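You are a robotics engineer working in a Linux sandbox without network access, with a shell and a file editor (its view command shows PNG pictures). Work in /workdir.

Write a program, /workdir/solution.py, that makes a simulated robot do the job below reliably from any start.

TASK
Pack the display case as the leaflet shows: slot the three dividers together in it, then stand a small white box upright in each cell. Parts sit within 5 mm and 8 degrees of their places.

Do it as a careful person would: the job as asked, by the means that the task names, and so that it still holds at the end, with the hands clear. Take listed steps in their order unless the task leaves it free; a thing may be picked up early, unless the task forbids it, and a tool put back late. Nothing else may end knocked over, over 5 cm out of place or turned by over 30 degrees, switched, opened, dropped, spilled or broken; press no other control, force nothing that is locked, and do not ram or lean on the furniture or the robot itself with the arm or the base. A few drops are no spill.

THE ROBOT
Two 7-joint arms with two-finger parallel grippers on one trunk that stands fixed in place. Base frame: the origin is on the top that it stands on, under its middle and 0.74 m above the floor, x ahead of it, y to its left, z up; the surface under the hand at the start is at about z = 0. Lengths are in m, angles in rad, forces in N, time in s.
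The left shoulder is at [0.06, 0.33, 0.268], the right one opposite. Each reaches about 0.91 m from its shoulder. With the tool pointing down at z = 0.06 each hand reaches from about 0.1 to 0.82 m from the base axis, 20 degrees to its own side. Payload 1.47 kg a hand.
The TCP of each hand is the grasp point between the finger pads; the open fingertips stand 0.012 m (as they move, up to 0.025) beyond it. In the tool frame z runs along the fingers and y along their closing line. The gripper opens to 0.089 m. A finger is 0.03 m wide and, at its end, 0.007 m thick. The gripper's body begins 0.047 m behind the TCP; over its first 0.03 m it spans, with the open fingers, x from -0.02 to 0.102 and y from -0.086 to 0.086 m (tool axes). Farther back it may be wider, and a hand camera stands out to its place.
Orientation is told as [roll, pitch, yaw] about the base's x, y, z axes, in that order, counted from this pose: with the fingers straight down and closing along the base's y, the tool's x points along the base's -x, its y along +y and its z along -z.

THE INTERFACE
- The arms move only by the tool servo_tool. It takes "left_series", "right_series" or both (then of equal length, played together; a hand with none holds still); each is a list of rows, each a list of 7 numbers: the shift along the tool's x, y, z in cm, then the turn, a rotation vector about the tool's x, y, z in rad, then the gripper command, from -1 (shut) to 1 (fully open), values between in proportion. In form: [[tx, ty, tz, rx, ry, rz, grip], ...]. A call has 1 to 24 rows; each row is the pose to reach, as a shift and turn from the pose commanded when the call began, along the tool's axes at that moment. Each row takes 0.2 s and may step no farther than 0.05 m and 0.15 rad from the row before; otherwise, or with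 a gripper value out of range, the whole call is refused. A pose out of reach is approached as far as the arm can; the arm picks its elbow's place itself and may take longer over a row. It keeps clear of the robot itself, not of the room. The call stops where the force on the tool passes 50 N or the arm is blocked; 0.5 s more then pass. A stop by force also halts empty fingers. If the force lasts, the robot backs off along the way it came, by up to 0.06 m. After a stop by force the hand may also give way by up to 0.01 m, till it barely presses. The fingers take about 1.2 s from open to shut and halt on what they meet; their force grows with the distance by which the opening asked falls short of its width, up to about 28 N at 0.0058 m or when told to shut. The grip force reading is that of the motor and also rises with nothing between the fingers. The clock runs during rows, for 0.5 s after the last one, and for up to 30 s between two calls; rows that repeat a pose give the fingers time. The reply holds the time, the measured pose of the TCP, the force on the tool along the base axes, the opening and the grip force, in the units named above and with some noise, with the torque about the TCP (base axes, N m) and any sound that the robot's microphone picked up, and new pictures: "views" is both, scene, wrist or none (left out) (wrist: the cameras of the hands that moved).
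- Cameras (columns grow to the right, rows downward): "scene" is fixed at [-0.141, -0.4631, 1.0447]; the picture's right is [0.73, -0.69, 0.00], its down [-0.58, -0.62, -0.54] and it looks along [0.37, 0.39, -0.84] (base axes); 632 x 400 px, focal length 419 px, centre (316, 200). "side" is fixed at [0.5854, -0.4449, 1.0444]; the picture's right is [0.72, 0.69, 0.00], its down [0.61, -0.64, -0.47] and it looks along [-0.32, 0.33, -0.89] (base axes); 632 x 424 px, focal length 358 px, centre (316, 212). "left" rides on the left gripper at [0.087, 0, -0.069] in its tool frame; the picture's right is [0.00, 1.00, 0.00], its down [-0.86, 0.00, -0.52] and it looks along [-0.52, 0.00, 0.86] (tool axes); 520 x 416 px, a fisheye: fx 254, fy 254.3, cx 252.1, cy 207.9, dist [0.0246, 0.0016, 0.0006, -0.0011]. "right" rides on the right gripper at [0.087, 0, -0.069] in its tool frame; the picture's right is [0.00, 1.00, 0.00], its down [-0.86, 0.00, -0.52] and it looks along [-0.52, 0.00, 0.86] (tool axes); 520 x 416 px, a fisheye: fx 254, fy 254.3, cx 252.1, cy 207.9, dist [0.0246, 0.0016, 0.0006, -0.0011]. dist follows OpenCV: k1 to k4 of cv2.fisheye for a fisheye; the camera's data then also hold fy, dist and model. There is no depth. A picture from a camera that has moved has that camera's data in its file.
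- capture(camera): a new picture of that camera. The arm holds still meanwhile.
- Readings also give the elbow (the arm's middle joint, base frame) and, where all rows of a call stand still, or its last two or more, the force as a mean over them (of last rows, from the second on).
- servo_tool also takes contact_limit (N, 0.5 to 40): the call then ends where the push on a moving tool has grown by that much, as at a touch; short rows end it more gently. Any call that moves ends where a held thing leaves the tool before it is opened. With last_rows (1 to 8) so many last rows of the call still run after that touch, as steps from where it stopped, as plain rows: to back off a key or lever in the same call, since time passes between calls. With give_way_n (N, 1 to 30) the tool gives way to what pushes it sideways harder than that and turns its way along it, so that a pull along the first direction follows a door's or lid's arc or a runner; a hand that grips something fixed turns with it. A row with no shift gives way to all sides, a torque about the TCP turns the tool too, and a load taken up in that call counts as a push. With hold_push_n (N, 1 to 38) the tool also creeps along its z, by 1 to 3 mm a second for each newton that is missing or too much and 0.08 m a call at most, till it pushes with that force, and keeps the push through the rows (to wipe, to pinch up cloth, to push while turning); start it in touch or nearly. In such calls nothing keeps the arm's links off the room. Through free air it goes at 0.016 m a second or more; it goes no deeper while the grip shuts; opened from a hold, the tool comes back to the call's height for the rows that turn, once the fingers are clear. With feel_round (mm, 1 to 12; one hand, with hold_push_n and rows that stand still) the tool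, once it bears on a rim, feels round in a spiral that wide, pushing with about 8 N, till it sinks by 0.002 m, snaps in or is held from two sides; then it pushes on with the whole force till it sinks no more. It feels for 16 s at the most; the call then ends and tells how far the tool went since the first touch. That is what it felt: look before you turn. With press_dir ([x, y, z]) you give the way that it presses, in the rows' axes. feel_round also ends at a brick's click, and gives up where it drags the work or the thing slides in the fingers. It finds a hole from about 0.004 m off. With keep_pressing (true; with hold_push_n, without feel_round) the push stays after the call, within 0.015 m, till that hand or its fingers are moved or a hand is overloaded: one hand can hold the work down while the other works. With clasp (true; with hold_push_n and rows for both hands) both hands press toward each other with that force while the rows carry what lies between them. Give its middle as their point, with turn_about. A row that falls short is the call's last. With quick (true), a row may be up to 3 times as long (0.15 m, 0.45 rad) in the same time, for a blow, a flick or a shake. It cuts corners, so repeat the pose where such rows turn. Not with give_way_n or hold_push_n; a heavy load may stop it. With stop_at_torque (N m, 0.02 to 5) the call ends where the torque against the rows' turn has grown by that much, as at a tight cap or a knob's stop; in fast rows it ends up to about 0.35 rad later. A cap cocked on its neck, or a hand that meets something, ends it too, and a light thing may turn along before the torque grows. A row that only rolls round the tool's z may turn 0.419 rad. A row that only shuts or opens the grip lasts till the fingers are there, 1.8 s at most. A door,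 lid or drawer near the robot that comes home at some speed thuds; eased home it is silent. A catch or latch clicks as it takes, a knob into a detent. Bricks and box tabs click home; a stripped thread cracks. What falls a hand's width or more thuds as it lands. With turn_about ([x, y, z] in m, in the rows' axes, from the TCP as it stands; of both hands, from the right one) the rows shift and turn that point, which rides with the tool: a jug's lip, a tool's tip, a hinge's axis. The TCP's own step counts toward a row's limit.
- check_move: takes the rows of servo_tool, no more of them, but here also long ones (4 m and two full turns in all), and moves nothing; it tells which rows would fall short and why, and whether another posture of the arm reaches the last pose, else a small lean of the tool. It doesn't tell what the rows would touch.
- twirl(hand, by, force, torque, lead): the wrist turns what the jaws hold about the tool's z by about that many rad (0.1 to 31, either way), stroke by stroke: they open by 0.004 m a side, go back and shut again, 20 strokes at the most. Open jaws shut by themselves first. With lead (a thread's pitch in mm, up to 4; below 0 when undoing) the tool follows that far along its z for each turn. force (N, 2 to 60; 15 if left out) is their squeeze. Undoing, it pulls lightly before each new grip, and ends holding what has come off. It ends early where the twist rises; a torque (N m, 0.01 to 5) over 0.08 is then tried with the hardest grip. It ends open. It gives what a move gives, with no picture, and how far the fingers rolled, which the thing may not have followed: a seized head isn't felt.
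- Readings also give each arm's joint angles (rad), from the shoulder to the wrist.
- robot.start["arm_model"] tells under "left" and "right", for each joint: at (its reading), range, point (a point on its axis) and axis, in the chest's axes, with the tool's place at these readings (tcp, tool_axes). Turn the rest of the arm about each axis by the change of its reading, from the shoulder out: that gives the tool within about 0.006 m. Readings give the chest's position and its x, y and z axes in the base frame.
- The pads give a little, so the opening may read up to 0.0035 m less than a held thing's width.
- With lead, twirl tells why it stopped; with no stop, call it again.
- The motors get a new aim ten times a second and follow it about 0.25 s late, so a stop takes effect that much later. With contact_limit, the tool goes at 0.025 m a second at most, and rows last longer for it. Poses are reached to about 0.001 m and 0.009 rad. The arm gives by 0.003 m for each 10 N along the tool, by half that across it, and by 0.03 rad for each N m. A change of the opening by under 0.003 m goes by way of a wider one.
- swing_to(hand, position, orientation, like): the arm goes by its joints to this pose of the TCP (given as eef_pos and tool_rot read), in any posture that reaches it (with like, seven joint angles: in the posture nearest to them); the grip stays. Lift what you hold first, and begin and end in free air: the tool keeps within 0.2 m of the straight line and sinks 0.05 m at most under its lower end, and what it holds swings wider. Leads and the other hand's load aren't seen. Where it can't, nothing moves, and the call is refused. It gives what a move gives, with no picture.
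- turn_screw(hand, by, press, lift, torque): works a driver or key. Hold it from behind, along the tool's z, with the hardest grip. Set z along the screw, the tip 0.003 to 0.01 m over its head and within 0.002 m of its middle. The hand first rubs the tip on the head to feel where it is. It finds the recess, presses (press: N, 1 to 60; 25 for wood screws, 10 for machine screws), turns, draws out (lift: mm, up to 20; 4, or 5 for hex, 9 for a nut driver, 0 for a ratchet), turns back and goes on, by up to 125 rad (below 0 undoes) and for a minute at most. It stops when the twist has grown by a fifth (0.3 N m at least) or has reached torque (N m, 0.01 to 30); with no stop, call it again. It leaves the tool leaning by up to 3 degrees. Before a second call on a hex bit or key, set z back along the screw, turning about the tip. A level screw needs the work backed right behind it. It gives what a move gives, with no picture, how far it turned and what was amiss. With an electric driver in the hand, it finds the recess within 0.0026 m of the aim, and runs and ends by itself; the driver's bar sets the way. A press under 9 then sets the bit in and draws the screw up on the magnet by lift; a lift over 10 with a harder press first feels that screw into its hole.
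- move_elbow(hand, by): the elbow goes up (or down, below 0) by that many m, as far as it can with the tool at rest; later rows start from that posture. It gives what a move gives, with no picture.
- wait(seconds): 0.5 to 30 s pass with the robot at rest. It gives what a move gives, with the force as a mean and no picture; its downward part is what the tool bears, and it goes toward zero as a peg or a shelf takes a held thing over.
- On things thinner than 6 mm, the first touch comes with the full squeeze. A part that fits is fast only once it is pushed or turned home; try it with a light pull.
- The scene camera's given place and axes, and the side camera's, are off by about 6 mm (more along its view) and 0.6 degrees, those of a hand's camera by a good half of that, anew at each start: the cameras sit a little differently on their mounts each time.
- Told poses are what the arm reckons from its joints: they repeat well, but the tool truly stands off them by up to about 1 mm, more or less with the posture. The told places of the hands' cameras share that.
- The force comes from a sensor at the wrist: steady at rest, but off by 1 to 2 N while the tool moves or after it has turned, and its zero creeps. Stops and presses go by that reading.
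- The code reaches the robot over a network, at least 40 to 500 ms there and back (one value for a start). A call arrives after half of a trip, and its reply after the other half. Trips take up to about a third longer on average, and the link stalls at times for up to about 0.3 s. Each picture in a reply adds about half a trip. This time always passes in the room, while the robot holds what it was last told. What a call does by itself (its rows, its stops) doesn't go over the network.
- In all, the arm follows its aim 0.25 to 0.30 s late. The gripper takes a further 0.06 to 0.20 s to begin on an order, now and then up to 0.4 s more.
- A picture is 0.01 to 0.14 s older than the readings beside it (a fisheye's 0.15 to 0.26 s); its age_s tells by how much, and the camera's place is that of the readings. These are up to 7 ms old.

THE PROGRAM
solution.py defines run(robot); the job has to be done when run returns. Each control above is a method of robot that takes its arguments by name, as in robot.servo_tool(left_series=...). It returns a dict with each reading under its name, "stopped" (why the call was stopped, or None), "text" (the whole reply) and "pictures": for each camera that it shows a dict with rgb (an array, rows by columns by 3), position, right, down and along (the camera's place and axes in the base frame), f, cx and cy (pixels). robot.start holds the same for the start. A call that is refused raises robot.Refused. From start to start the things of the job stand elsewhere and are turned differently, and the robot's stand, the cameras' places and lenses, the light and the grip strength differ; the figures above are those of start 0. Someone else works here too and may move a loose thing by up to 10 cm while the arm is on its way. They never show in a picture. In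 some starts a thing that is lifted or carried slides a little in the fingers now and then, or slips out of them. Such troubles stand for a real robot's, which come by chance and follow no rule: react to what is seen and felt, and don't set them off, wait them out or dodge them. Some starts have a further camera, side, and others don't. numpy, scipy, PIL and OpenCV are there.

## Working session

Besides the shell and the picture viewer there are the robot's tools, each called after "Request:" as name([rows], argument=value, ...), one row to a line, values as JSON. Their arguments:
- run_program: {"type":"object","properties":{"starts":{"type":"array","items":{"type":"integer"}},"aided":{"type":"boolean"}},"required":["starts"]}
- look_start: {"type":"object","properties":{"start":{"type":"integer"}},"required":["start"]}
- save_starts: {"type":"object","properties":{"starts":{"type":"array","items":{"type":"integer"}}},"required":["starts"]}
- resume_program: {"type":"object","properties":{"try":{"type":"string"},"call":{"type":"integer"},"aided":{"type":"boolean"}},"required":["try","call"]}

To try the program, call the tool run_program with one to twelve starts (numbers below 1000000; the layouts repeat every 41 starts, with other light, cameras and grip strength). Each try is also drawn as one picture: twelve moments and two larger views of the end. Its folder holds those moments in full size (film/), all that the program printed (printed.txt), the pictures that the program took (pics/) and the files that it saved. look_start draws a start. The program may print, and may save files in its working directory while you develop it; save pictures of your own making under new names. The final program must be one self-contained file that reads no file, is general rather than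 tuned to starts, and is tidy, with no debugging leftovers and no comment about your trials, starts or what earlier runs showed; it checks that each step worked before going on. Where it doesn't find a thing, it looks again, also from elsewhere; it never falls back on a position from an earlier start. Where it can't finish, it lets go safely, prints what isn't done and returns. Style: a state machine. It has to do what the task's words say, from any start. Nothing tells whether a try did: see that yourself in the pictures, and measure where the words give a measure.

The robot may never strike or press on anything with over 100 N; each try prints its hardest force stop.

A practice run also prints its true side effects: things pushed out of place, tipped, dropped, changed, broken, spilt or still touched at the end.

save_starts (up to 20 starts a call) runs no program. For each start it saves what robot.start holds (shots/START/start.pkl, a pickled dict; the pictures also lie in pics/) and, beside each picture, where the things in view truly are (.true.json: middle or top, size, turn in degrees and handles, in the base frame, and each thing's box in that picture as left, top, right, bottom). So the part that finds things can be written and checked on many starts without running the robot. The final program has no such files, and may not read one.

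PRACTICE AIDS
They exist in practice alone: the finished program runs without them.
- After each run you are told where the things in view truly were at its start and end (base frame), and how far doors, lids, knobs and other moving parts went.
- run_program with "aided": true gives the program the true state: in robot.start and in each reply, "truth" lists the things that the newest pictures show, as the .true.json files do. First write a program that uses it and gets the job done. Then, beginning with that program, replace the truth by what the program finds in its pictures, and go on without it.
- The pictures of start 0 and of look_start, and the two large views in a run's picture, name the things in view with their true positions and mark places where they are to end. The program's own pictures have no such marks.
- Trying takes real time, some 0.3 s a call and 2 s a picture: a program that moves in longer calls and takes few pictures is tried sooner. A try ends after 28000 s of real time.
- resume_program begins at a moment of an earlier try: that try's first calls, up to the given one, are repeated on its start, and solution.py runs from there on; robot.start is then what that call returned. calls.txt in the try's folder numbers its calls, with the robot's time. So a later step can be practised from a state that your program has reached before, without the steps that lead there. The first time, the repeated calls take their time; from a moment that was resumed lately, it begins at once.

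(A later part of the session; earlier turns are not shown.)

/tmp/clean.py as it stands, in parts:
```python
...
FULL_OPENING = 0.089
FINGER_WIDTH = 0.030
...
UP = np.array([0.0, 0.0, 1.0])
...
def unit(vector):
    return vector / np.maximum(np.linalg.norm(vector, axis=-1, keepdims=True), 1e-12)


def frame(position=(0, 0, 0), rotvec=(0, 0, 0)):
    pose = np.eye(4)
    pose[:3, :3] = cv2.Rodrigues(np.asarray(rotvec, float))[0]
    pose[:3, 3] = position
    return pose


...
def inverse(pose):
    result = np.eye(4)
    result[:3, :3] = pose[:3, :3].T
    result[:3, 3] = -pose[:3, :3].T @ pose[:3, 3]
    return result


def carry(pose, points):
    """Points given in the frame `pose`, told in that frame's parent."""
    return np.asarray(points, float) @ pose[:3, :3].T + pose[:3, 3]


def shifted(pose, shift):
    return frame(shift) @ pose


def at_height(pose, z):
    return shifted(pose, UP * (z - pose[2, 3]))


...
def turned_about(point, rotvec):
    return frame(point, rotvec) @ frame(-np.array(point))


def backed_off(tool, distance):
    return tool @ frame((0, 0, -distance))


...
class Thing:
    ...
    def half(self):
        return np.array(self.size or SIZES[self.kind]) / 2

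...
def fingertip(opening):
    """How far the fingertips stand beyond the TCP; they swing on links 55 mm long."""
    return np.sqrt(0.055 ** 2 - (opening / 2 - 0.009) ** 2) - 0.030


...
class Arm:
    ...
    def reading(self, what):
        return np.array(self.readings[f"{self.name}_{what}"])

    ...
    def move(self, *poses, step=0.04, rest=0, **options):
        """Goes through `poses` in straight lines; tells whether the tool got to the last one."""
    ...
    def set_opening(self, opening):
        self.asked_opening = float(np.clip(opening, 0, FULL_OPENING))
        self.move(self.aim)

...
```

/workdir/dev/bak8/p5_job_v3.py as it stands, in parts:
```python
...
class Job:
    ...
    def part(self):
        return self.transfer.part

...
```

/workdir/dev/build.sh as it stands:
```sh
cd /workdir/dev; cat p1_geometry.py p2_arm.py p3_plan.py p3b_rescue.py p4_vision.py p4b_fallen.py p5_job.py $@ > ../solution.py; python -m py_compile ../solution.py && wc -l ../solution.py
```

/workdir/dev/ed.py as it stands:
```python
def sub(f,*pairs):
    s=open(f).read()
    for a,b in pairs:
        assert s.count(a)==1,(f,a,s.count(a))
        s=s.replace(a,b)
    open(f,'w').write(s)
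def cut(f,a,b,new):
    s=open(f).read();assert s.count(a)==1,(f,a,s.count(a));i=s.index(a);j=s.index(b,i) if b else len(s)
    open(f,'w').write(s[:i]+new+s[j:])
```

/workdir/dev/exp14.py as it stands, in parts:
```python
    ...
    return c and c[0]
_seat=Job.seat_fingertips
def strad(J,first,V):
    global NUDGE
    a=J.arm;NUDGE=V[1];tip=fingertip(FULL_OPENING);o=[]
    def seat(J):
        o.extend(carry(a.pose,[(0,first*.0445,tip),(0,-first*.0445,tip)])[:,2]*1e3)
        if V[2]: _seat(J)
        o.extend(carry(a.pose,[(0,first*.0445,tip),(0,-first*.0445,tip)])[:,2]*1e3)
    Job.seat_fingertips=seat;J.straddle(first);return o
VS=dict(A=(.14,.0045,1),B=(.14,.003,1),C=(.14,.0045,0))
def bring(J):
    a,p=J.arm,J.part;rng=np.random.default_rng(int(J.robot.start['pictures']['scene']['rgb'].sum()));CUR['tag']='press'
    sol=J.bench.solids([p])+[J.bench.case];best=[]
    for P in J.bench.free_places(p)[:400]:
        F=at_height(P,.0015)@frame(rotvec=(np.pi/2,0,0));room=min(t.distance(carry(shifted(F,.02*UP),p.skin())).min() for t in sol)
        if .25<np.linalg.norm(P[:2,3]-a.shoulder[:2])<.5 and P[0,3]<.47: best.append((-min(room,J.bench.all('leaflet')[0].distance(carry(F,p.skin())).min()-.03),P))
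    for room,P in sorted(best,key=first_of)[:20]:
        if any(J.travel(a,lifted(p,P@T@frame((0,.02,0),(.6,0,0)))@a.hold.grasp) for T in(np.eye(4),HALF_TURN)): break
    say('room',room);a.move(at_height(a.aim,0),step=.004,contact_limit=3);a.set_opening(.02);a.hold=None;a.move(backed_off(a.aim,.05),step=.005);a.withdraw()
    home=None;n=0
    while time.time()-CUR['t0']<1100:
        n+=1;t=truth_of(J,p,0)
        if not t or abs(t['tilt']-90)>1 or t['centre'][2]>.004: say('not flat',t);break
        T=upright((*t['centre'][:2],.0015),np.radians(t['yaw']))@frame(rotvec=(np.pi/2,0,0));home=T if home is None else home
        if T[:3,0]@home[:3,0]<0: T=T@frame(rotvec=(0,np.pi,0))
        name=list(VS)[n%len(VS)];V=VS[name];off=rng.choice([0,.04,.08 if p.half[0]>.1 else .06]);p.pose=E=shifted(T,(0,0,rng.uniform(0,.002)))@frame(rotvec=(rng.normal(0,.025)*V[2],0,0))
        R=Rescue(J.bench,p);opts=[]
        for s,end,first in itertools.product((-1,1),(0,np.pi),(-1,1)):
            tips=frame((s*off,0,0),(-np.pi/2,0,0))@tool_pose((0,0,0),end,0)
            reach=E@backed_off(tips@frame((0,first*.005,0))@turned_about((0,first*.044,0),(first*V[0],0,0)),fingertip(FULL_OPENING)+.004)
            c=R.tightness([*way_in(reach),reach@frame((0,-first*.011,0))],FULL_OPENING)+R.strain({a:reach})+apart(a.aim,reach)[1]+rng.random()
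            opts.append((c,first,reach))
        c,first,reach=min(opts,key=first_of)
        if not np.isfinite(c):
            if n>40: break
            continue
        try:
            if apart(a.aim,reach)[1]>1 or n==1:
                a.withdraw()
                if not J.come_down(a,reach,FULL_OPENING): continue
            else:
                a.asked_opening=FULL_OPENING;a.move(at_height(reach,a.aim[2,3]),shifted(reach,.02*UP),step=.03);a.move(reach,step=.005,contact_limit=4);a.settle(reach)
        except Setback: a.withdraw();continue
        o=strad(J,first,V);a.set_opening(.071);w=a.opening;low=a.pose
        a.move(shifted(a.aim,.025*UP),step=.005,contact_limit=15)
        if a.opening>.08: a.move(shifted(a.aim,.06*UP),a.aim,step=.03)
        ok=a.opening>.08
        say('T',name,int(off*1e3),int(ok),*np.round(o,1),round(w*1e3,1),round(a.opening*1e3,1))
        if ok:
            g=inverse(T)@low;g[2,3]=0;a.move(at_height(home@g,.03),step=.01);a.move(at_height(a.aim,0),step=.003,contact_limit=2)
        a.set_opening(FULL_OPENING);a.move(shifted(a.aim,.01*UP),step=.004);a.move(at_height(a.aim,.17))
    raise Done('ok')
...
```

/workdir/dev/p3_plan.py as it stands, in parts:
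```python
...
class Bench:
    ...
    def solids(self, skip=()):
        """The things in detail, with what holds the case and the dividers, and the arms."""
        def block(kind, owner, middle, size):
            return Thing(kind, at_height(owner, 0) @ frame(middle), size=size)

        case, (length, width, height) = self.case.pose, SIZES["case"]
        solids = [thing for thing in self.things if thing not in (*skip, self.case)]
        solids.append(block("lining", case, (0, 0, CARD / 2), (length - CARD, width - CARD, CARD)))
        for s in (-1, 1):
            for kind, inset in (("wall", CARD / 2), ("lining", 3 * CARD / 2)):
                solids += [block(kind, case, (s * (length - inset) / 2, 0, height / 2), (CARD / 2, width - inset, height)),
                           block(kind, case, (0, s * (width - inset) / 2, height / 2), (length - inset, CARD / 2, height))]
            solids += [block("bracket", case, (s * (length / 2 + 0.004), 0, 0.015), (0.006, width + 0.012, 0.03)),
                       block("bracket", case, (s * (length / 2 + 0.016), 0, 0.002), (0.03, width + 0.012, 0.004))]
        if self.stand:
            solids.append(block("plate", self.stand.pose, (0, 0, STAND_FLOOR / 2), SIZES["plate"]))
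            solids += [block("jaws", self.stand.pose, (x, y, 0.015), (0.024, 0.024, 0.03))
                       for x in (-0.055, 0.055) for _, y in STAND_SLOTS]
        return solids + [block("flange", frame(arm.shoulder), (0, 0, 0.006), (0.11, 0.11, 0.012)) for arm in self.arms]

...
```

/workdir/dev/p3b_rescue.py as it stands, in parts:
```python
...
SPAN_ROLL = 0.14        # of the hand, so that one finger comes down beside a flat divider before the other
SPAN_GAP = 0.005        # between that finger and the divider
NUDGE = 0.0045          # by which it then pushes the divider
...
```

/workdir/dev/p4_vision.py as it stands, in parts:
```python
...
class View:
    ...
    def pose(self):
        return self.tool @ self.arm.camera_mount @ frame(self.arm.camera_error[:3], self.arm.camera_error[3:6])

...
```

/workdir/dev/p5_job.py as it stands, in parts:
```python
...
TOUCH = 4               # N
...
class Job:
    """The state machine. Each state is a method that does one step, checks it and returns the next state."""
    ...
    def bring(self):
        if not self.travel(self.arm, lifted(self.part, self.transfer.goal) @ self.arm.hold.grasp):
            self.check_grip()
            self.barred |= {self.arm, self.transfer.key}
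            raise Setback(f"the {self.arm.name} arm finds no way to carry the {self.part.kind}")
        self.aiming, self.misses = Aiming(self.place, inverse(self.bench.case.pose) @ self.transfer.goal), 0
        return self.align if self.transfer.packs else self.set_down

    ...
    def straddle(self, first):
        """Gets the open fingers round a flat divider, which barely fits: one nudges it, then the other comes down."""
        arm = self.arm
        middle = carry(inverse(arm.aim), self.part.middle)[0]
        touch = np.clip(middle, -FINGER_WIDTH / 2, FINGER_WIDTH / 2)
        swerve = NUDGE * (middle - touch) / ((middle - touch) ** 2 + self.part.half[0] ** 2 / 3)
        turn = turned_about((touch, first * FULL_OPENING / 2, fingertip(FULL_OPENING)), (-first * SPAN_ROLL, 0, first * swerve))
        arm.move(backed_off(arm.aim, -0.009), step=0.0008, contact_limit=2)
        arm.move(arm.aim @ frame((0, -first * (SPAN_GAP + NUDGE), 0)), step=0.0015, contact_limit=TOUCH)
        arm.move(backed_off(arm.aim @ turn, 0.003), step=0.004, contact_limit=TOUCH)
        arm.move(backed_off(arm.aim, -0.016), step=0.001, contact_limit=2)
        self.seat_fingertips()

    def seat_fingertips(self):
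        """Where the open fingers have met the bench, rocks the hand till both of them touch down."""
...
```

Request:
run_program(starts=[124,126,129,136,139,143], aided=true)

```text
start 124: the program ran to its end; ended at 494 s after 350 calls; force stops 0; side effects: none; picture: runs/041_start124/film.png
truly, at the start (base frame, m): short divider middle [0.246, 0.586, 0.052], turned -103.0 degrees; long divider middle [0.306, 0.573, 0.052], turned -103.0 degrees; long divider middle [0.366, 0.559, 0.052], turned -103.0 degrees; small white box middle [0.162, 0.007, 0.058], turned -18.0 degrees; small white box middle [0.107, -0.162, 0.058], turned 16.0 degrees; small white box middle [0.325, -0.009, 0.058], turned -70.0 degrees; small white box middle [0.319, -0.225, 0.058], turned 82.0 degrees; small white box middle [0.442, 0.128, 0.058], turned -85.0 degrees; small white box middle [0.435, -0.09, 0.058], turned -70.0 degrees; leaflet middle [0.605, 0.224, 0.133], turned -92.0 degrees; divider stand middle [0.306, 0.573, 0.015], turned -103.0 degrees; display case middle [0.285, 0.25, 0.04], turned -90.0 degrees
truly, at the end (base frame, m): short divider middle [0.423, 0.401, 0.002], turned 91.0 degrees; long divider middle [0.306, 0.573, 0.052], turned -103.0 degrees; long divider middle [0.365, 0.56, 0.052], turned -103.0 degrees; small white box middle [0.162, 0.007, 0.058], turned -18.0 degrees; small white box middle [0.107, -0.162, 0.058], turned 16.0 degrees; small white box middle [0.325, -0.009, 0.058], turned -70.0 degrees; small white box middle [0.319, -0.225, 0.058], turned 82.0 degrees; small white box middle [0.442, 0.128, 0.058], turned -85.0 degrees; small white box middle [0.435, -0.09, 0.058], turned -70.0 degrees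; display case middle [0.285, 0.25, 0.04], turned -90.0 degrees; leaflet middle [0.605, 0.224, 0.133], turned -92.0 degrees; divider stand middle [0.306, 0.573, 0.015], turned -103.0 degrees

start 126: the program ran to its end; ended at 1482 s after 926 calls; force stops 0; side effects: none; picture: runs/041_start126/film.png
truly, at the start (base frame, m): short divider middle [0.133, 0.1, 0.052], turned -115.0 degrees; long divider middle [0.189, 0.074, 0.052], turned -115.0 degrees; long divider middle [0.246, 0.048, 0.052], turned -115.0 degrees; small white box middle [0.121, -0.182, 0.058], turned -60.0 degrees; small white box middle [0.178, -0.677, 0.058], turned 110.0 degrees; small white box middle [0.211, -0.465, 0.058], turned -76.0 degrees; small white box middle [0.318, -0.644, 0.058], turned -103.0 degrees; small white box middle [0.52, -0.532, 0.058], turned 4.0 degrees; small white box middle [0.52, -0.69, 0.058], turned 89.0 degrees; leaflet middle [0.548, -0.246, 0.133], turned -78.0 degrees; display case middle [0.285, -0.25, 0.04], turned -90.0 degrees; divider stand middle [0.189, 0.074, 0.015], turned -115.0 degrees
truly, at the end (base frame, m): short divider middle [0.133, 0.1, 0.052], turned -115.0 degrees; long divider middle [0.373, 0.049, 0.002], turned -137.0 degrees; long divider middle [0.245, 0.048, 0.052], turned -115.0 degrees; small white box middle [0.121, -0.182, 0.058], turned -60.0 degrees; small white box middle [0.178, -0.677, 0.058], turned 110.0 degrees; small white box middle [0.211, -0.465, 0.058], turned -76.0 degrees; small white box middle [0.318, -0.644, 0.058], turned -103.0 degrees; small white box middle [0.52, -0.532, 0.058], turned 4.0 degrees; small white box middle [0.52, -0.69, 0.058], turned 89.0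 degrees; divider stand middle [0.189, 0.074, 0.015], turned -115.0 degrees; display case middle [0.285, -0.25, 0.04], turned -90.0 degrees; leaflet middle [0.548, -0.246, 0.133], turned -78.0 degrees; masking tape middle [0.62, 0.32, 0.013], turned -90.0 degrees

start 129: the program ran to its end; ended at 1436 s after 904 calls; force stops 0; side effects: none; picture: runs/041_start129/film.png
truly, at the start (base frame, m): short divider middle [0.19, 0.313, 0.052], turned -85.0 degrees; long divider middle [0.252, 0.318, 0.052], turned -85.0 degrees; long divider middle [0.314, 0.323, 0.052], turned -85.0 degrees; small white box middle [0.095, -0.203, 0.058], turned 167.0 degrees; small white box middle [0.227, -0.455, 0.058], turned 94.0 degrees; small white box middle [0.213, -0.275, 0.058], turned -93.0 degrees; small white box middle [0.393, -0.444, 0.058], turned 97.0 degrees; small white box middle [0.448, -0.156, 0.058], turned 34.0 degrees; small white box middle [0.379, -0.295, 0.058], turned -78.0 degrees; leaflet middle [0.619, -0.03, 0.133], turned -90.0 degrees; display case middle [0.285, -0.05, 0.04], turned -90.0 degrees; divider stand middle [0.252, 0.318, 0.015], turned -85.0 degrees
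truly, at the end (base frame, m): short divider middle [0.19, 0.313, 0.052], turned -85.0 degrees; long divider middle [0.252, 0.318, 0.052], turned -85.0 degrees; long divider middle [0.462, 0.481, 0.002], turned 136.0 degrees; small white box middle [0.095, -0.203, 0.058], turned 167.0 degrees; small white box middle [0.227, -0.455, 0.058], turned 94.0 degrees; small white box middle [0.213, -0.275, 0.058], turned -93.0 degrees; small white box middle [0.393, -0.444, 0.058], turned 97.0 degrees; small white box middle [0.448, -0.156, 0.058], turned 34.0 degrees; small white box middle [0.379, -0.295, 0.058], turned -78.0 degrees; masking tape middle [0.62, 0.52, 0.013], turned -90.0 degrees; divider stand middle [0.252, 0.318, 0.015], turned -85.0 degrees

start 136: the program ran to its end; ended at 1499 s after 967 calls; force stops 0; side effects: none; picture: runs/041_start136/film.png
truly, at the start (base frame, m): short divider middle [0.178, 0.255, 0.052], turned -98.0 degrees; long divider middle [0.24, 0.247, 0.052], turned -98.0 degrees; long divider middle [0.301, 0.238, 0.052], turned -98.0 degrees; small white box middle [0.092, -0.148, 0.058], turned -55.0 degrees; small white box middle [0.116, -0.524, 0.058], turned 153.0 degrees; small white box middle [0.409, -0.377, 0.058], turned 84.0 degrees; small white box middle [0.211, -0.412, 0.058], turned 16.0 degrees; small white box middle [0.281, -0.288, 0.058], turned -170.0 degrees; small white box middle [0.394, -0.563, 0.058], turned 40.0 degrees; leaflet middle [0.534, -0.063, 0.133], turned -89.0 degrees; display case middle [0.285, -0.05, 0.04], turned -90.0 degrees
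truly, at the end (base frame, m): short divider middle [0.459, 0.484, 0.002], turned 137.0 degrees; long divider middle [0.239, 0.247, 0.052], turned -98.0 degrees; long divider middle [0.301, 0.238, 0.052], turned -98.0 degrees; small white box middle [0.092, -0.148, 0.058], turned -55.0 degrees; small white box middle [0.116, -0.524, 0.058], turned 153.0 degrees; small white box middle [0.409, -0.377, 0.058], turned 84.0 degrees; small white box middle [0.211, -0.412, 0.058], turned 16.0 degrees; small white box middle [0.281, -0.288, 0.058], turned -170.0 degrees; small white box middle [0.394, -0.563, 0.058], turned 40.0 degrees; masking tape middle [0.62, 0.52, 0.013], turned -90.0 degrees; divider stand middle [0.239, 0.247, 0.015], turned -98.0 degrees

start 139: the program ran to its end; ended at 885 s after 572 calls; force stops 0; side effects: none; picture: runs/041_start139/film.png
truly, at the start (base frame, m): short divider middle [0.245, 0.557, 0.052], turned -86.0 degrees; long divider middle [0.307, 0.561, 0.052], turned -86.0 degrees; long divider middle [0.369, 0.564, 0.052], turned -86.0 degrees; small white box middle [0.15, -0.134, 0.058], turned -94.0 degrees; small white box middle [0.283, -0.187, 0.058], turned -119.0 degrees; small white box middle [0.45, 0.292, 0.058], turned -104.0 degrees; small white box middle [0.297, -0.034, 0.058], turned -174.0 degrees; small white box middle [0.423, -0.109, 0.058], turned -92.0 degrees; small white box middle [0.525, -0.101, 0.058], turned -103.0 degrees; divider stand middle [0.307, 0.561, 0.015], turned -86.0 degrees; display case middle [0.285, 0.25, 0.04], turned -90.0 degrees; leaflet middle [0.633, 0.224, 0.133], turned -90.0 degrees
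truly, at the end (base frame, m): short divider middle [0.245, 0.557, 0.052], turned -86.0 degrees; long divider middle [0.226, 0.034, 0.002], turned -3.0 degrees; long divider middle [0.369, 0.565, 0.052], turned -86.0 degrees; small white box middle [0.15, -0.134, 0.058], turned -94.0 degrees; small white box middle [0.283, -0.187, 0.058], turned -119.0 degrees; small white box middle [0.45, 0.292, 0.058], turned -104.0 degrees; small white box middle [0.295, -0.041, 0.058], turned 179.0 degrees; small white box middle [0.423, -0.109, 0.058], turned -92.0 degrees; small white box middle [0.525, -0.101, 0.058], turned -103.0 degrees; display case middle [0.286, 0.25, 0.04], turned -90.0 degrees

start 143: the program ran to its end; ended at 241 s after 146 calls; force stops 0; side effects: none; picture: runs/041_start143/film.png
truly, at the start (base frame, m): short divider middle [0.182, 0.538, 0.052], turned -76.0 degrees; long divider middle [0.242, 0.553, 0.052], turned -76.0 degrees; long divider middle [0.303, 0.568, 0.052], turned -76.0 degrees; small white box middle [0.177, 0.038, 0.058], turned -145.0 degrees; small white box middle [0.107, -0.133, 0.058], turned 56.0 degrees; small white box middle [0.338, -0.004, 0.058], turned -95.0 degrees; small white box middle [0.306, -0.195, 0.058], turned -119.0 degrees; small white box middle [0.49, -0.012, 0.058], turned -16.0 degrees; small white box middle [0.437, -0.212, 0.058], turned 68.0 degrees; leaflet middle [0.555, 0.302, 0.133], turned -81.0 degrees; display case middle [0.285, 0.25, 0.04], turned -90.0 degrees; divider stand middle [0.242, 0.553, 0.015], turned -76.0 degrees
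truly, at the end (base frame, m): short divider middle [0.182, 0.538, 0.052], turned -76.0 degrees; long divider middle [0.22, -0.123, 0.002], turned 82.0 degrees; long divider middle [0.303, 0.568, 0.052], turned -76.0 degrees; small white box middle [0.177, 0.038, 0.058], turned -145.0 degrees; small white box middle [0.107, -0.133, 0.058], turned 56.0 degrees; small white box middle [0.338, -0.004, 0.058], turned -95.0 degrees; small white box middle [0.307, -0.195, 0.058], turned -120.0 degrees; small white box middle [0.49, -0.012, 0.058], turned -16.0 degrees; small white box middle [0.437, -0.212, 0.058], turned 68.0 degrees; display case middle [0.285, 0.25, 0.04], turned -90.0 degrees; marker pen middle [0.62, -0.32, 0.009], turned -25.0 degrees
```

```bash
cd /workdir/runs; cat 041_*/out.txt | grep "^T " | awk '{n[$2" "$3]++; k[$2" "$3]+=$4} END{for(x in n) print x": "k[x]"/"n[x]}' | sort | tr '\n' ';'; echo; grep "^T [A-Z] [0-9]* 0" 041_*/out.txt | cut -c10-
```

```text
A 0: 8/18;A 40: 7/18;A 60: 0/5;A 80: 9/18;B 0: 7/16;B 40: 5/20;B 60: 4/9;B 80: 11/20;C 0: 16/25;C 40: 6/25;C 60: 1/1;C 80: 9/12;
124/out.txt:T A 0 0 3.2 2.0 3.5 1.9 75.7 70.7
124/out.txt:T B 0 0 3.9 5.5 2.0 5.4 74.4 72.0
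124/out.txt:T A 0 0 4.8 5.2 4.4 5.2 74.9 71.5
124/out.txt:T B 40 0 3.4 5.6 3.7 5.1 72.3 70.5
124/out.txt:T B 0 0 6.3 5.9 7.0 5.8 74.4 72.0
124/out.txt:T C 0 0 5.3 5.3 5.3 5.3 74.1 71.5
124/out.txt:T C 0 0 4.7 5.3 4.7 5.3 74.4 71.5
124/out.txt:T A 0 0 4.8 5.4 0.8 5.4 73.3 71.5
124/out.txt:T B 0 0 5.9 5.1 6.7 5.7 74.4 70.5
124/out.txt:T C 0 0 4.2 5.4 4.2 5.4 74.4 71.5
124/out.txt:T B 0 0 5.7 5.5 6.6 5.6 72.0 70.7
124/out.txt:T C 0 0 5.2 5.4 5.2 5.4 74.4 71.5
124/out.txt:T B 0 0 3.2 5.2 2.6 5.1 73.6 71.5
124/out.txt:T C 0 0 5.0 5.4 5.0 5.4 74.4 71.5
126/out.txt:T A 0 0 3.5 0.3 3.1 0.3 72.4 70.7
126/out.txt:T B 40 0 2.7 5.3 1.6 2.0 87.8 70.7
126/out.txt:T A 80 0 2.7 2.5 2.3 1.3 73.1 70.0
126/out.txt:T B 80 0 1.2 0.2 1.2 0.2 80.1 70.3
126/out.txt:T A 80 0 3.4 0.4 2.8 0.3 72.8 70.7
126/out.txt:T B 40 0 0.2 0.4 0.2 1.2 72.8 70.7
126/out.txt:T C 40 0 2.4 2.0 2.4 2.0 72.1 70.3
126/out.txt:T B 40 0 3.7 0.5 3.7 0.5 72.8 70.7
126/out.txt:T B 40 0 2.9 0.7 2.8 0.6 73.1 73.1
126/out.txt:T C 40 0 2.3 2.3 2.3 2.3 73.1 70.3
126/out.txt:T B 0 0 2.4 0.6 2.4 0.6 73.1 70.3
126/out.txt:T A 40 0 3.4 0.4 1.7 0.5 73.1 69.6
126/out.txt:T A 40 0 3.5 0.3 2.9 0.3 72.8 70.7
126/out.txt:T B 80 0 5.0 0.4 5.2 0.5 72.1 70.0
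126/out.txt:T C 0 0 2.6 2.5 2.6 2.5 72.8 70.3
126/out.txt:T A 80 0 2.7 0.7 3.7 0.5 72.4 70.7
126/out.txt:T B 80 0 0.6 2.0 0.5 1.1 74.5 70.7
126/out.txt:T C 0 0 2.3 2.7 2.3 2.7 73.1 70.3
129/out.txt:T A 40 0 2.7 1.9 2.8 0.4 72.9 69.6
129/out.txt:T B 40 0 3.1 5.5 0.3 4.1 72.5 69.9
129/out.txt:T C 40 0 2.1 2.1 2.1 2.1 72.9 70.7
129/out.txt:T A 80 0 2.5 2.3 1.9 0.1 72.9 70.7
129/out.txt:T B 80 0 1.9 0.2 2.2 0.4 72.9 71.0
129/out.txt:T C 40 0 2.1 2.3 2.1 2.3 73.3 68.8
129/out.txt:T A 0 0 3.5 0.3 3.5 0.3 72.9 69.6
129/out.txt:T A 80 0 2.8 0.3 3.3 0.5 73.6 71.8
129/out.txt:T B 40 0 2.2 0.8 1.4 0.2 73.6 72.2
129/out.txt:T B 80 0 4.3 0.3 4.9 0.3 72.5 69.6
129/out.txt:T C 80 0 2.8 2.6 2.8 2.6 73.3 75.9
129/out.txt:T C 40 0 2.8 2.6 2.8 2.6 73.6 69.9
129/out.txt:T B 80 0 1.6 0.2 2.0 0.2 72.9 70.7
129/out.txt:T B 0 0 2.1 2.3 0.4 2.4 72.9 69.9
129/out.txt:T A 80 0 2.8 4.2 2.8 3.6 72.5 70.3
129/out.txt:T B 40 0 0.9 0.1 1.0 0.1 74.0 69.9
129/out.txt:T B 40 0 2.7 0.3 2.7 0.2 73.3 70.3
129/out.txt:T B 40 0 0.5 1.4 0.5 1.5 73.6 70.7
136/out.txt:T B 40 0 1.8 1.2 2.2 0.0 73.7 69.6
136/out.txt:T C 40 0 2.6 3.0 2.6 3.0 72.5 71.6
136/out.txt:T A 40 0 2.6 0.1 2.2 0.2 72.5 70.5
136/out.txt:T B 60 0 -0.1 0.0 -0.0 1.4 73.1 73.9
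136/out.txt:T A 0 0 3.9 0.3 3.8 0.2 74.8 70.8
136/out.txt:T B 60 0 2.2 0.7 2.0 -0.0 72.8 69.6
136/out.txt:T C 40 0 2.1 2.3 2.1 2.3 71.6 71.3
136/out.txt:T A 60 0 1.8 0.1 2.4 0.0 72.5 70.8
136/out.txt:T C 0 0 2.9 3.1 2.9 3.1 72.5 69.9
136/out.txt:T A 60 0 3.8 0.2 4.6 0.2 71.9 69.9
136/out.txt:T B 60 0 1.4 0.2 1.5 0.1 72.8 70.8
136/out.txt:T A 0 0 -0.1 1.6 -0.0 1.4 72.8 80.0
136/out.txt:T B 40 0 3.0 0.0 3.1 0.1 72.5 71.6
136/out.txt:T C 40 0 2.1 1.9 2.1 1.9 72.8 71.3
136/out.txt:T A 0 0 2.6 0.8 2.6 0.2 72.8 72.5
136/out.txt:T C 40 0 3.1 2.9 3.1 2.9 72.8 69.6
136/out.txt:T A 40 0 4.6 0.4 4.3 0.3 72.5 73.1
136/out.txt:T A 0 0 2.1 0.9 2.1 0.3 72.8 67.3
136/out.txt:T B 60 0 2.4 0.2 3.0 0.2 72.8 72.8
136/out.txt:T C 40 0 2.3 2.1 2.3 2.1 72.8 73.9
136/out.txt:T A 60 0 3.5 0.3 3.5 0.3 71.9 71.3
136/out.txt:T A 40 0 2.4 -0.1 3.2 0.0 72.5 73.9
136/out.txt:T B 0 0 4.5 0.3 5.1 0.4 70.8 70.8
136/out.txt:T C 40 0 1.8 2.0 1.8 2.0 72.5 71.3
136/out.txt:T A 60 0 2.0 0.0 2.2 0.2 70.8 70.8
136/out.txt:T C 0 0 2.5 2.3 2.5 2.3 72.5 70.8
136/out.txt:T A 40 0 3.0 2.2 3.6 0.4 72.8 69.9
136/out.txt:T B 60 0 2.1 0.1 1.0 0.1 72.5 71.3
136/out.txt:T C 40 0 2.8 2.8 2.8 2.8 72.5 69.9
136/out.txt:T B 40 0 2.6 2.7 0.2 2.4 71.9 71.3
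136/out.txt:T A 60 0 2.3 0.1 2.0 0.2 72.8 69.9
136/out.txt:T C 40 0 2.5 3.1 2.5 3.1 73.1 69.6
136/out.txt:T A 0 0 1.8 1.0 1.8 0.1 73.7 73.9
136/out.txt:T B 0 0 2.5 0.5 2.6 0.1 72.5 70.8
139/out.txt:T A 80 0 4.6 0.4 5.0 0.4 72.9 71.0
139/out.txt:T B 80 0 2.0 3.2 1.6 2.4 73.7 71.0
139/out.txt:T C 40 0 5.1 5.1 5.1 5.1 73.3 71.0
139/out.txt:T A 80 0 2.7 1.0 2.1 0.3 87.0 72.9
139/out.txt:T B 40 0 5.2 5.4 5.0 5.4 71.8 70.6
139/out.txt:T C 40 0 5.4 5.2 5.4 5.2 73.7 71.0
139/out.txt:T C 40 0 2.0 1.6 2.0 1.6 75.7 69.8
139/out.txt:T C 40 0 4.7 5.1 4.7 5.1 72.5 71.0
139/out.txt:T A 40 0 4.7 4.8 3.3 4.8 72.9 71.0
139/out.txt:T A 40 0 3.0 5.4 2.7 6.7 72.9 71.0
139/out.txt:T C 40 0 4.8 5.0 4.8 5.0 72.9 71.0
139/out.txt:T A 40 0 5.9 5.3 6.3 5.1 72.5 71.0
139/out.txt:T C 40 0 5.1 5.3 5.1 5.3 73.3 71.0
139/out.txt:T A 80 0 4.4 0.2 4.6 0.2 73.7 69.8
139/out.txt:T B 80 0 3.7 -0.4 3.3 0.1 74.1 69.8
139/out.txt:T C 80 0 2.9 2.9 2.9 2.9 73.7 69.8
139/out.txt:T A 40 0 3.5 5.2 2.6 5.0 73.3 71.0
139/out.txt:T C 80 0 3.0 2.6 3.0 2.6 76.4 71.0
139/out.txt:T B 80 0 1.8 0.4 2.5 0.5 77.2 65.5
139/out.txt:T B 40 0 4.2 3.8 4.1 0.3 75.3 69.4
```

```bash
cd /workdir/dev; python - <<'E'
from ed import *
sub('p5_job.py',("""        arm.move(arm.aim @ frame((0, -first * (SPAN_GAP + NUDGE), 0)), step=0.0015, contact_limit=TOUCH)
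        arm.move(backed_off(arm.aim @ turn, 0.003), step=0.004, contact_limit=TOUCH)
""","""        arm.move(arm.aim @ frame((SPAN_GAP + NUDGE) * unit(np.array([0, -first, SPAN_ROLL]))), step=0.0015, contact_limit=TOUCH)
        arm.move(arm.aim @ turn, step=0.002, contact_limit=TOUCH)
"""))
sub('p3_plan.py',("(s * (length / 2 + 0.016), 0, 0.002), (0.03, width + 0.012, 0.004))","(s * (length / 2 + 0.016), 0, 0.003), (0.03, width + 0.012, 0.006))"))
cut('exp14.py','_seat=Job.seat_fingertips','def bring(J):','''def strad(J,first,V):
    arm=a=J.arm;_,NUDGE,back,sw=V;tip=fingertip(FULL_OPENING);o=[]
    def h(): o.extend(carry(a.pose,[(0,first*.0445,tip),(0,-first*.0445,tip)])[:,2]*1e3)
    middle = carry(inverse(arm.aim), J.part.middle)[0]
    touch = np.clip(middle, -FINGER_WIDTH / 2, FINGER_WIDTH / 2)
    swerve = sw*NUDGE * (middle - touch) / ((middle - touch) ** 2 + J.part.half[0] ** 2 / 3)
    turn = turned_about((touch, first * FULL_OPENING / 2, fingertip(FULL_OPENING)), (-first * SPAN_ROLL, 0, first * swerve))
    arm.move(backed_off(arm.aim, -0.009), step=0.0008, contact_limit=2)
    o.append(arm.move(arm.aim @ frame((SPAN_GAP + NUDGE) * unit(np.array([0, -first, SPAN_ROLL]))), step=0.0015, contact_limit=TOUCH));h();o.pop();p0=carry(a.pose,(0,first*.0445,tip))
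    o.append(arm.move(backed_off(arm.aim @ turn,back), step=0.002, contact_limit=TOUCH))
    arm.move(backed_off(arm.aim, -0.016), step=0.001, contact_limit=2);h()
    o.append((carry(a.pose,(0,first*.0445,tip))-p0)@a.pose[:3,1]*first*1e3)
    J.seat_fingertips();h();return o
VS=dict(A=(.14,.0045,0,1),B=(.14,.0045,.003,1),C=(.14,.003,0,1),D=(.14,.003,0,0))
''')
sub('exp14.py',("rng.normal(0,.025)*V[2]","rng.normal(0,.02)"),("reach@frame((0,-first*.011,0))]","E@backed_off(tips@frame((0,-first*.007,0)),.016),shifted(reach,.1*UP)]"),("if n>40","if n>150"))
E
sh build.sh spy.py exp14.py
```

```text
2694 ../solution.py
```

Request:
run_program(starts=[126,129,136,167,170], aided=true)

```text
start 126: the program ran to its end; ended at 1388 s after 868 calls; force stops 0; side effects: none; picture: runs/042_start126/film.png
truly, at the start (base frame, m): short divider middle [0.133, 0.1, 0.052], turned -115.0 degrees; long divider middle [0.189, 0.074, 0.052], turned -115.0 degrees; long divider middle [0.246, 0.048, 0.052], turned -115.0 degrees; small white box middle [0.121, -0.182, 0.058], turned -60.0 degrees; small white box middle [0.178, -0.677, 0.058], turned 110.0 degrees; small white box middle [0.211, -0.465, 0.058], turned -76.0 degrees; small white box middle [0.318, -0.644, 0.058], turned -103.0 degrees; small white box middle [0.52, -0.532, 0.058], turned 4.0 degrees; small white box middle [0.52, -0.69, 0.058], turned 89.0 degrees; leaflet middle [0.548, -0.246, 0.133], turned -78.0 degrees; display case middle [0.285, -0.25, 0.04], turned -90.0 degrees; divider stand middle [0.189, 0.074, 0.015], turned -115.0 degrees
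truly, at the end (base frame, m): short divider middle [0.133, 0.1, 0.052], turned -115.0 degrees; long divider middle [0.382, 0.04, 0.002], turned -135.0 degrees; long divider middle [0.245, 0.048, 0.052], turned -115.0 degrees; small white box middle [0.121, -0.182, 0.058], turned -60.0 degrees; small white box middle [0.178, -0.677, 0.058], turned 110.0 degrees; small white box middle [0.211, -0.465, 0.058], turned -76.0 degrees; small white box middle [0.318, -0.644, 0.058], turned -103.0 degrees; small white box middle [0.52, -0.532, 0.058], turned 4.0 degrees; small white box middle [0.52, -0.69, 0.058], turned 89.0 degrees; divider stand middle [0.189, 0.074, 0.015], turned -115.0 degrees; leaflet middle [0.548, -0.246, 0.133], turned -78.0 degrees; masking tape middle [0.62, 0.32, 0.013], turned -90.0 degrees; display case middle [0.285, -0.25, 0.04], turned -90.0 degrees

start 129: the program ran to its end; ended at 1320 s after 851 calls; force stops 0; side effects: none; picture: runs/042_start129/film.png
truly, at the start (base frame, m): short divider middle [0.19, 0.313, 0.052], turned -85.0 degrees; long divider middle [0.252, 0.318, 0.052], turned -85.0 degrees; long divider middle [0.314, 0.323, 0.052], turned -85.0 degrees; small white box middle [0.095, -0.203, 0.058], turned 167.0 degrees; small white box middle [0.227, -0.455, 0.058], turned 94.0 degrees; small white box middle [0.213, -0.275, 0.058], turned -93.0 degrees; small white box middle [0.393, -0.444, 0.058], turned 97.0 degrees; small white box middle [0.448, -0.156, 0.058], turned 34.0 degrees; small white box middle [0.379, -0.295, 0.058], turned -78.0 degrees; leaflet middle [0.619, -0.03, 0.133], turned -90.0 degrees; display case middle [0.285, -0.05, 0.04], turned -90.0 degrees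; divider stand middle [0.252, 0.318, 0.015], turned -85.0 degrees
truly, at the end (base frame, m): short divider middle [0.19, 0.313, 0.052], turned -85.0 degrees; long divider middle [0.252, 0.318, 0.052], turned -85.0 degrees; long divider middle [0.468, 0.482, 0.002], turned 134.0 degrees; small white box middle [0.095, -0.203, 0.058], turned 167.0 degrees; small white box middle [0.227, -0.455, 0.058], turned 94.0 degrees; small white box middle [0.213, -0.275, 0.058], turned -93.0 degrees; small white box middle [0.393, -0.444, 0.058], turned 97.0 degrees; small white box middle [0.448, -0.156, 0.058], turned 34.0 degrees; small white box middle [0.379, -0.295, 0.058], turned -78.0 degrees; masking tape middle [0.62, 0.52, 0.013], turned -90.0 degrees; divider stand middle [0.252, 0.318, 0.015], turned -85.0 degrees

start 136: the program ran to its end; ended at 1370 s after 881 calls; force stops 0; side effects: none; picture: runs/042_start136/film.png
truly, at the start (base frame, m): short divider middle [0.178, 0.255, 0.052], turned -98.0 degrees; long divider middle [0.24, 0.247, 0.052], turned -98.0 degrees; long divider middle [0.301, 0.238, 0.052], turned -98.0 degrees; small white box middle [0.092, -0.148, 0.058], turned -55.0 degrees; small white box middle [0.116, -0.524, 0.058], turned 153.0 degrees; small white box middle [0.409, -0.377, 0.058], turned 84.0 degrees; small white box middle [0.211, -0.412, 0.058], turned 16.0 degrees; small white box middle [0.281, -0.288, 0.058], turned -170.0 degrees; small white box middle [0.394, -0.563, 0.058], turned 40.0 degrees; leaflet middle [0.534, -0.063, 0.133], turned -89.0 degrees; display case middle [0.285, -0.05, 0.04], turned -90.0 degrees
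truly, at the end (base frame, m): short divider middle [0.492, 0.51, 0.002], turned 116.0 degrees; long divider middle [0.24, 0.247, 0.052], turned -98.0 degrees; long divider middle [0.301, 0.238, 0.052], turned -98.0 degrees; small white box middle [0.092, -0.148, 0.058], turned -55.0 degrees; small white box middle [0.116, -0.524, 0.058], turned 153.0 degrees; small white box middle [0.409, -0.377, 0.058], turned 84.0 degrees; small white box middle [0.211, -0.412, 0.058], turned 16.0 degrees; small white box middle [0.281, -0.288, 0.058], turned -170.0 degrees; small white box middle [0.394, -0.563, 0.058], turned 40.0 degrees; masking tape middle [0.61, 0.511, 0.013], turned -89.0 degrees; divider stand middle [0.24, 0.247, 0.015], turned -98.0 degrees

start 167: the program ran to its end; ended at 1409 s after 899 calls; force stops 0; side effects: none; picture: runs/042_start167/film.png
truly, at the start (base frame, m): short divider middle [0.133, 0.1, 0.052], turned -115.0 degrees; long divider middle [0.189, 0.074, 0.052], turned -115.0 degrees; long divider middle [0.246, 0.048, 0.052], turned -115.0 degrees; small white box middle [0.121, -0.182, 0.058], turned -60.0 degrees; small white box middle [0.178, -0.677, 0.058], turned 110.0 degrees; small white box middle [0.211, -0.465, 0.058], turned -76.0 degrees; small white box middle [0.318, -0.644, 0.058], turned -103.0 degrees; small white box middle [0.52, -0.532, 0.058], turned 4.0 degrees; small white box middle [0.52, -0.69, 0.058], turned 89.0 degrees; leaflet middle [0.548, -0.246, 0.133], turned -78.0 degrees; display case middle [0.285, -0.25, 0.04], turned -90.0 degrees; divider stand middle [0.189, 0.074, 0.015], turned -115.0 degrees
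truly, at the end (base frame, m): short divider middle [0.365, 0.038, 0.002], turned -136.0 degrees; long divider middle [0.189, 0.074, 0.052], turned -115.0 degrees; long divider middle [0.245, 0.048, 0.052], turned -115.0 degrees; small white box middle [0.121, -0.182, 0.058], turned -60.0 degrees; small white box middle [0.178, -0.677, 0.058], turned 110.0 degrees; small white box middle [0.211, -0.465, 0.058], turned -76.0 degrees; small white box middle [0.318, -0.644, 0.058], turned -103.0 degrees; small white box middle [0.52, -0.532, 0.058], turned 4.0 degrees; small white box middle [0.52, -0.69, 0.058], turned 89.0 degrees; divider stand middle [0.189, 0.074, 0.015], turned -115.0 degrees; masking tape middle [0.62, 0.32, 0.013], turned -90.0 degrees; leaflet middle [0.548, -0.246, 0.133], turned -78.0 degrees; display case middle [0.285, -0.25, 0.04], turned -90.0 degrees

start 170: the program ran to its end; ended at 1338 s after 876 calls; force stops 0; side effects: none; picture: runs/042_start170/film.png
truly, at the start (base frame, m): short divider middle [0.19, 0.313, 0.052], turned -85.0 degrees; long divider middle [0.252, 0.318, 0.052], turned -85.0 degrees; long divider middle [0.314, 0.323, 0.052], turned -85.0 degrees; small white box middle [0.096, -0.203, 0.058], turned 167.0 degrees; small white box middle [0.227, -0.455, 0.058], turned 94.0 degrees; small white box middle [0.213, -0.275, 0.058], turned -93.0 degrees; small white box middle [0.393, -0.444, 0.058], turned 97.0 degrees; small white box middle [0.448, -0.156, 0.058], turned 34.0 degrees; small white box middle [0.38, -0.294, 0.058], turned -78.0 degrees; leaflet middle [0.619, -0.03, 0.133], turned -90.0 degrees; display case middle [0.285, -0.05, 0.04], turned -90.0 degrees
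truly, at the end (base frame, m): short divider middle [0.19, 0.313, 0.052], turned -85.0 degrees; long divider middle [0.252, 0.318, 0.052], turned -85.0 degrees; long divider middle [0.486, 0.492, 0.002], turned 139.0 degrees; small white box middle [0.096, -0.203, 0.058], turned 167.0 degrees; small white box middle [0.227, -0.455, 0.058], turned 94.0 degrees; small white box middle [0.213, -0.275, 0.058], turned -93.0 degrees; small white box middle [0.393, -0.444, 0.058], turned 97.0 degrees; small white box middle [0.448, -0.156, 0.058], turned 34.0 degrees; small white box middle [0.38, -0.294, 0.058], turned -78.0 degrees; masking tape middle [0.62, 0.52, 0.013], turned -90.0 degrees; divider stand middle [0.252, 0.318, 0.015], turned -85.0 degrees
```

```bash
cd /workdir/runs; cat 042_*/out.txt | grep "^T " | awk '{n[$2" "$3]++; k[$2" "$3]+=$4} END{for(x in n) print x": "k[x]"/"n[x]}' | sort | tr '\n' ';'; echo; grep "^T [A-Z] [0-9]* 0" 042_*/out.txt | cut -c10-12,23- | head -60
```

```text
A 0: 14/20;A 40: 2/16;A 60: 2/12;A 80: 2/10;B 0: 4/12;B 40: 5/15;B 60: 4/7;B 80: 5/11;C 0: 13/28;C 40: 9/16;C 60: 1/5;C 80: 6/13;D 0: 7/13;D 40: 6/19;D 60: 4/8;D 80: 1/8;
126 C 0 0 1.0 0.9 1.0 1.1 0.3 1.0 1.6 0.4 87.1 71.7
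126 B 80 0 1.0 1.2 1.0 0.2 1.0 0.2 0.2 1.1 73.1 72.8
126 C 0 0 1.0 0.8 0.0 2.0 0.5 -0.4 1.6 0.6 87.8 70.7
126 C 40 0 1.0 0.9 1.0 2.2 0.5 -0.5 2.4 0.4 72.8 71.1
126 D 80 0 1.0 0.8 0.0 1.2 0.2 0.3 1.6 0.2 87.8 70.7
126 B 0 0 1.0 0.7 1.0 3.3 0.3 0.1 3.3 0.3 72.8 70.3
126 D 40 0 1.0 1.1 1.0 0.3 0.5 0.1 0.4 1.4 73.5 70.0
126 A 40 0 1.0 0.9 1.0 2.7 0.5 -0.2 2.6 0.6 73.1 73.5
126 B 40 0 1.0 1.0 1.0 2.2 0.5 0.6 2.4 0.4 72.8 71.1
126 C 40 0 1.0 1.0 0.0 0.5 4.6 -0.8 0.6 4.6 72.8 70.7
126 D 0 0 1.0 0.9 0.0 1.3 0.4 -0.5 1.2 0.4 84.0 70.0
126 D 80 0 1.0 0.6 0.0 2.2 2.2 -0.4 2.8 2.2 72.4 70.0
126 A 40 0 1.0 0.7 0.0 1.2 0.4 -0.6 1.6 0.2 73.8 70.0
126 A 40 0 1.0 1.1 1.0 0.8 0.4 -0.7 1.3 0.3 73.1 71.1
126 D 80 0 1.0 0.6 0.0 1.5 0.1 0.5 1.8 0.1 73.8 70.0
126 B 80 0 1.0 1.0 1.0 1.6 0.4 -0.3 1.1 0.3 88.6 70.7
126 C 80 0 1.0 1.0 0.0 0.6 8.9 0.5 0.7 9.4 72.4 70.7
126 D 0 0 1.0 0.6 0.0 2.8 0.4 0.3 3.9 0.5 72.8 70.0
126 B 80 0 1.0 0.9 1.0 1.7 0.5 0.4 1.8 0.3 73.1 70.3
126 C 80 0 1.0 0.9 0.0 1.9 0.3 -0.2 2.1 0.3 72.8 70.7
126 A 80 0 1.0 1.0 0.0 1.9 0.4 -0.7 2.5 0.5 72.8 70.0
126 D 80 0 1.0 0.7 0.0 2.3 0.3 0.2 2.8 0.4 72.8 70.7
126 A 40 0 1.0 0.7 0.0 2.0 0.3 -0.7 2.5 0.3 72.8 71.1
126 D 40 0 0.0 0.6 0.0 3.1 2.9 0.1 4.0 3.0 72.4 70.3
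126 A 80 0 1.0 1.0 1.0 1.6 0.4 -0.1 2.4 0.4 73.1 70.3
126 C 80 0 1.0 1.1 1.0 0.8 0.4 -0.4 0.7 0.5 73.5 71.1
129 C 0 0 1.0 0.7 1.0 1.8 0.4 -0.4 2.3 0.5 72.5 70.3
129 D 80 0 1.0 0.9 1.0 2.0 1.6 -0.8 3.3 2.1 72.2 70.7
129 A 80 0 1.0 0.8 1.0 0.5 0.3 -0.7 2.7 0.3 73.3 71.0
129 B 0 0 1.0 0.6 1.0 2.9 0.5 -0.1 3.5 0.3 72.5 69.9
129 D 40 0 1.0 0.8 0.0 1.2 0.6 -0.4 2.0 0.6 73.3 69.6
129 A 40 0 1.0 1.0 1.0 1.0 0.4 0.6 1.4 0.4 73.6 70.7
129 C 80 0 0.0 0.6 0.0 2.6 2.6 -0.2 4.4 3.2 72.5 70.7
129 A 0 0 1.0 0.9 1.0 0.5 0.3 0.1 1.1 0.2 73.6 69.6
129 B 80 0 1.0 0.6 0.0 2.6 0.4 -1.7 3.6 0.4 72.9 71.0
129 C 0 0 1.0 0.7 0.0 2.0 0.3 0.2 2.1 0.3 73.3 69.6
129 A 80 0 1.0 0.7 0.0 1.9 0.4 0.4 1.2 0.3 73.3 69.6
129 C 0 0 1.0 0.5 0.0 2.0 0.3 -0.2 3.0 0.4 72.5 70.7
129 A 40 0 1.0 0.8 0.0 2.4 0.2 -0.4 2.3 0.1 74.0 71.0
129 D 40 0 1.0 0.7 0.0 1.6 0.4 0.9 2.0 0.4 73.3 69.9
129 A 40 0 1.0 0.7 1.0 2.1 0.1 -0.5 3.0 0.2 72.9 71.0
129 A 80 0 1.0 0.7 0.0 0.6 9.1 0.2 0.7 9.6 72.5 70.7
129 D 40 0 1.0 0.8 1.0 0.5 0.3 -0.2 1.8 0.4 72.9 70.7
129 A 80 0 1.0 1.0 1.0 0.2 0.2 -0.3 0.9 0.2 73.6 70.7
136 D 40 0 1.0 0.9 0.0 2.1 0.9 0.4 3.4 0.4 72.5 70.8
136 A 40 0 1.0 0.7 1.0 1.4 -0.1 -1.3 2.0 -0.0 73.1 69.9
136 B 0 0 1.0 0.5 0.0 3.1 0.5 0.3 3.4 0.4 72.8 69.9
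136 A 60 0 1.0 0.6 0.0 1.4 0.2 -0.8 1.8 0.2 72.8 62.1
136 B 40 0 1.0 0.4 1.0 1.9 0.1 -0.4 0.7 -0.1 72.8 70.8
136 C 0 0 1.0 0.5 1.0 0.7 0.1 0.0 0.8 -0.0 72.8 69.6
136 A 60 0 1.0 0.4 1.0 1.1 0.3 -1.0 2.1 0.3 73.1 70.8
136 C 0 0 1.0 0.6 1.0 0.3 -0.1 0.2 1.4 -0.1 72.8 68.7
136 A 40 0 1.0 1.6 0.0 0.6 0.2 -0.3 1.5 0.3 72.8 70.8
136 A 40 0 1.0 0.4 0.0 1.1 0.1 0.2 1.3 -0.1 72.8 71.9
136 B 40 0 1.0 0.4 0.0 3.9 0.1 -0.7 3.1 0.1 73.1 71.3
136 C 60 0 1.0 0.6 1.0 2.5 0.3 -0.5 2.5 0.1 72.5 70.8
136 A 60 0 1.0 0.6 0.0 1.2 0.2 -0.6 1.3 0.1 73.9 70.5
136 C 0 0 1.0 0.6 0.0 2.6 0.2 -0.8 1.1 -0.1 72.8 74.5
136 C 0 0 1.0 0.6 0.0 2.0 0.2 -0.5 2.7 0.1 72.8 73.7
136 A 60 0 1.0 0.8 1.0 1.5 0.0 0.1 1.8 0.1 72.8 69.3
```

```bash
cd /workdir/dev; python - <<'E'
from ed import *
cut('exp14.py','def strad(J,first,V):','def bring(J):','''def strad(J,first,V):
    arm=a=J.arm;_,NUDGE,push,ask=V;tip=fingertip(FULL_OPENING);o=[]
    def h(): o.extend(carry(a.pose,[(0,first*.0445,tip),(0,-first*.0445,tip)])[:,2]*1e3)
    middle = carry(inverse(arm.aim), J.part.middle)[0]
    touch = np.clip(middle, -FINGER_WIDTH / 2, FINGER_WIDTH / 2)
    swerve = NUDGE * (middle - touch) / ((middle - touch) ** 2 + J.part.half[0] ** 2 / 3)
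    arm.move(backed_off(arm.aim, -0.009), step=0.0008, contact_limit=2)
    arm.move(at_height(arm.aim @ frame((0,-first*(SPAN_GAP + NUDGE),0)),arm.aim[2,3]+.0003), step=0.0015, contact_limit=TOUCH)
    turn = turned_about((touch, first * FULL_OPENING / 2, tip), (np.arcsin(arm.aim[2,1]), 0, first * swerve))
    o.append(arm.move(backed_off(arm.aim @ turn,.003), step=0.004, contact_limit=TOUCH))
    arm.move(backed_off(arm.aim, -0.016), step=0.001, contact_limit=2);h()
    if push: arm.move(arm.aim,rest=4,hold_push_n=push);h();o.append(arm.reading('force')[2]);arm.aim=arm.pose
    return o
VS=dict(A=(.14,.003,0,.071),B=(.14,.003,9,.071),C=(.14,.003,0,.0855),D=(.14,.003,9,.0855),E=(.14,.0045,9,.071))
''')
sub('exp14.py',("a.set_opening(.071)","a.set_opening(V[3])"),("        if a.opening>.08: a.move","        a.set_opening(.071)\n        if a.opening>.08: a.move"))
E
sh build.sh spy.py exp14.py
```

```text
2695 ../solution.py
```

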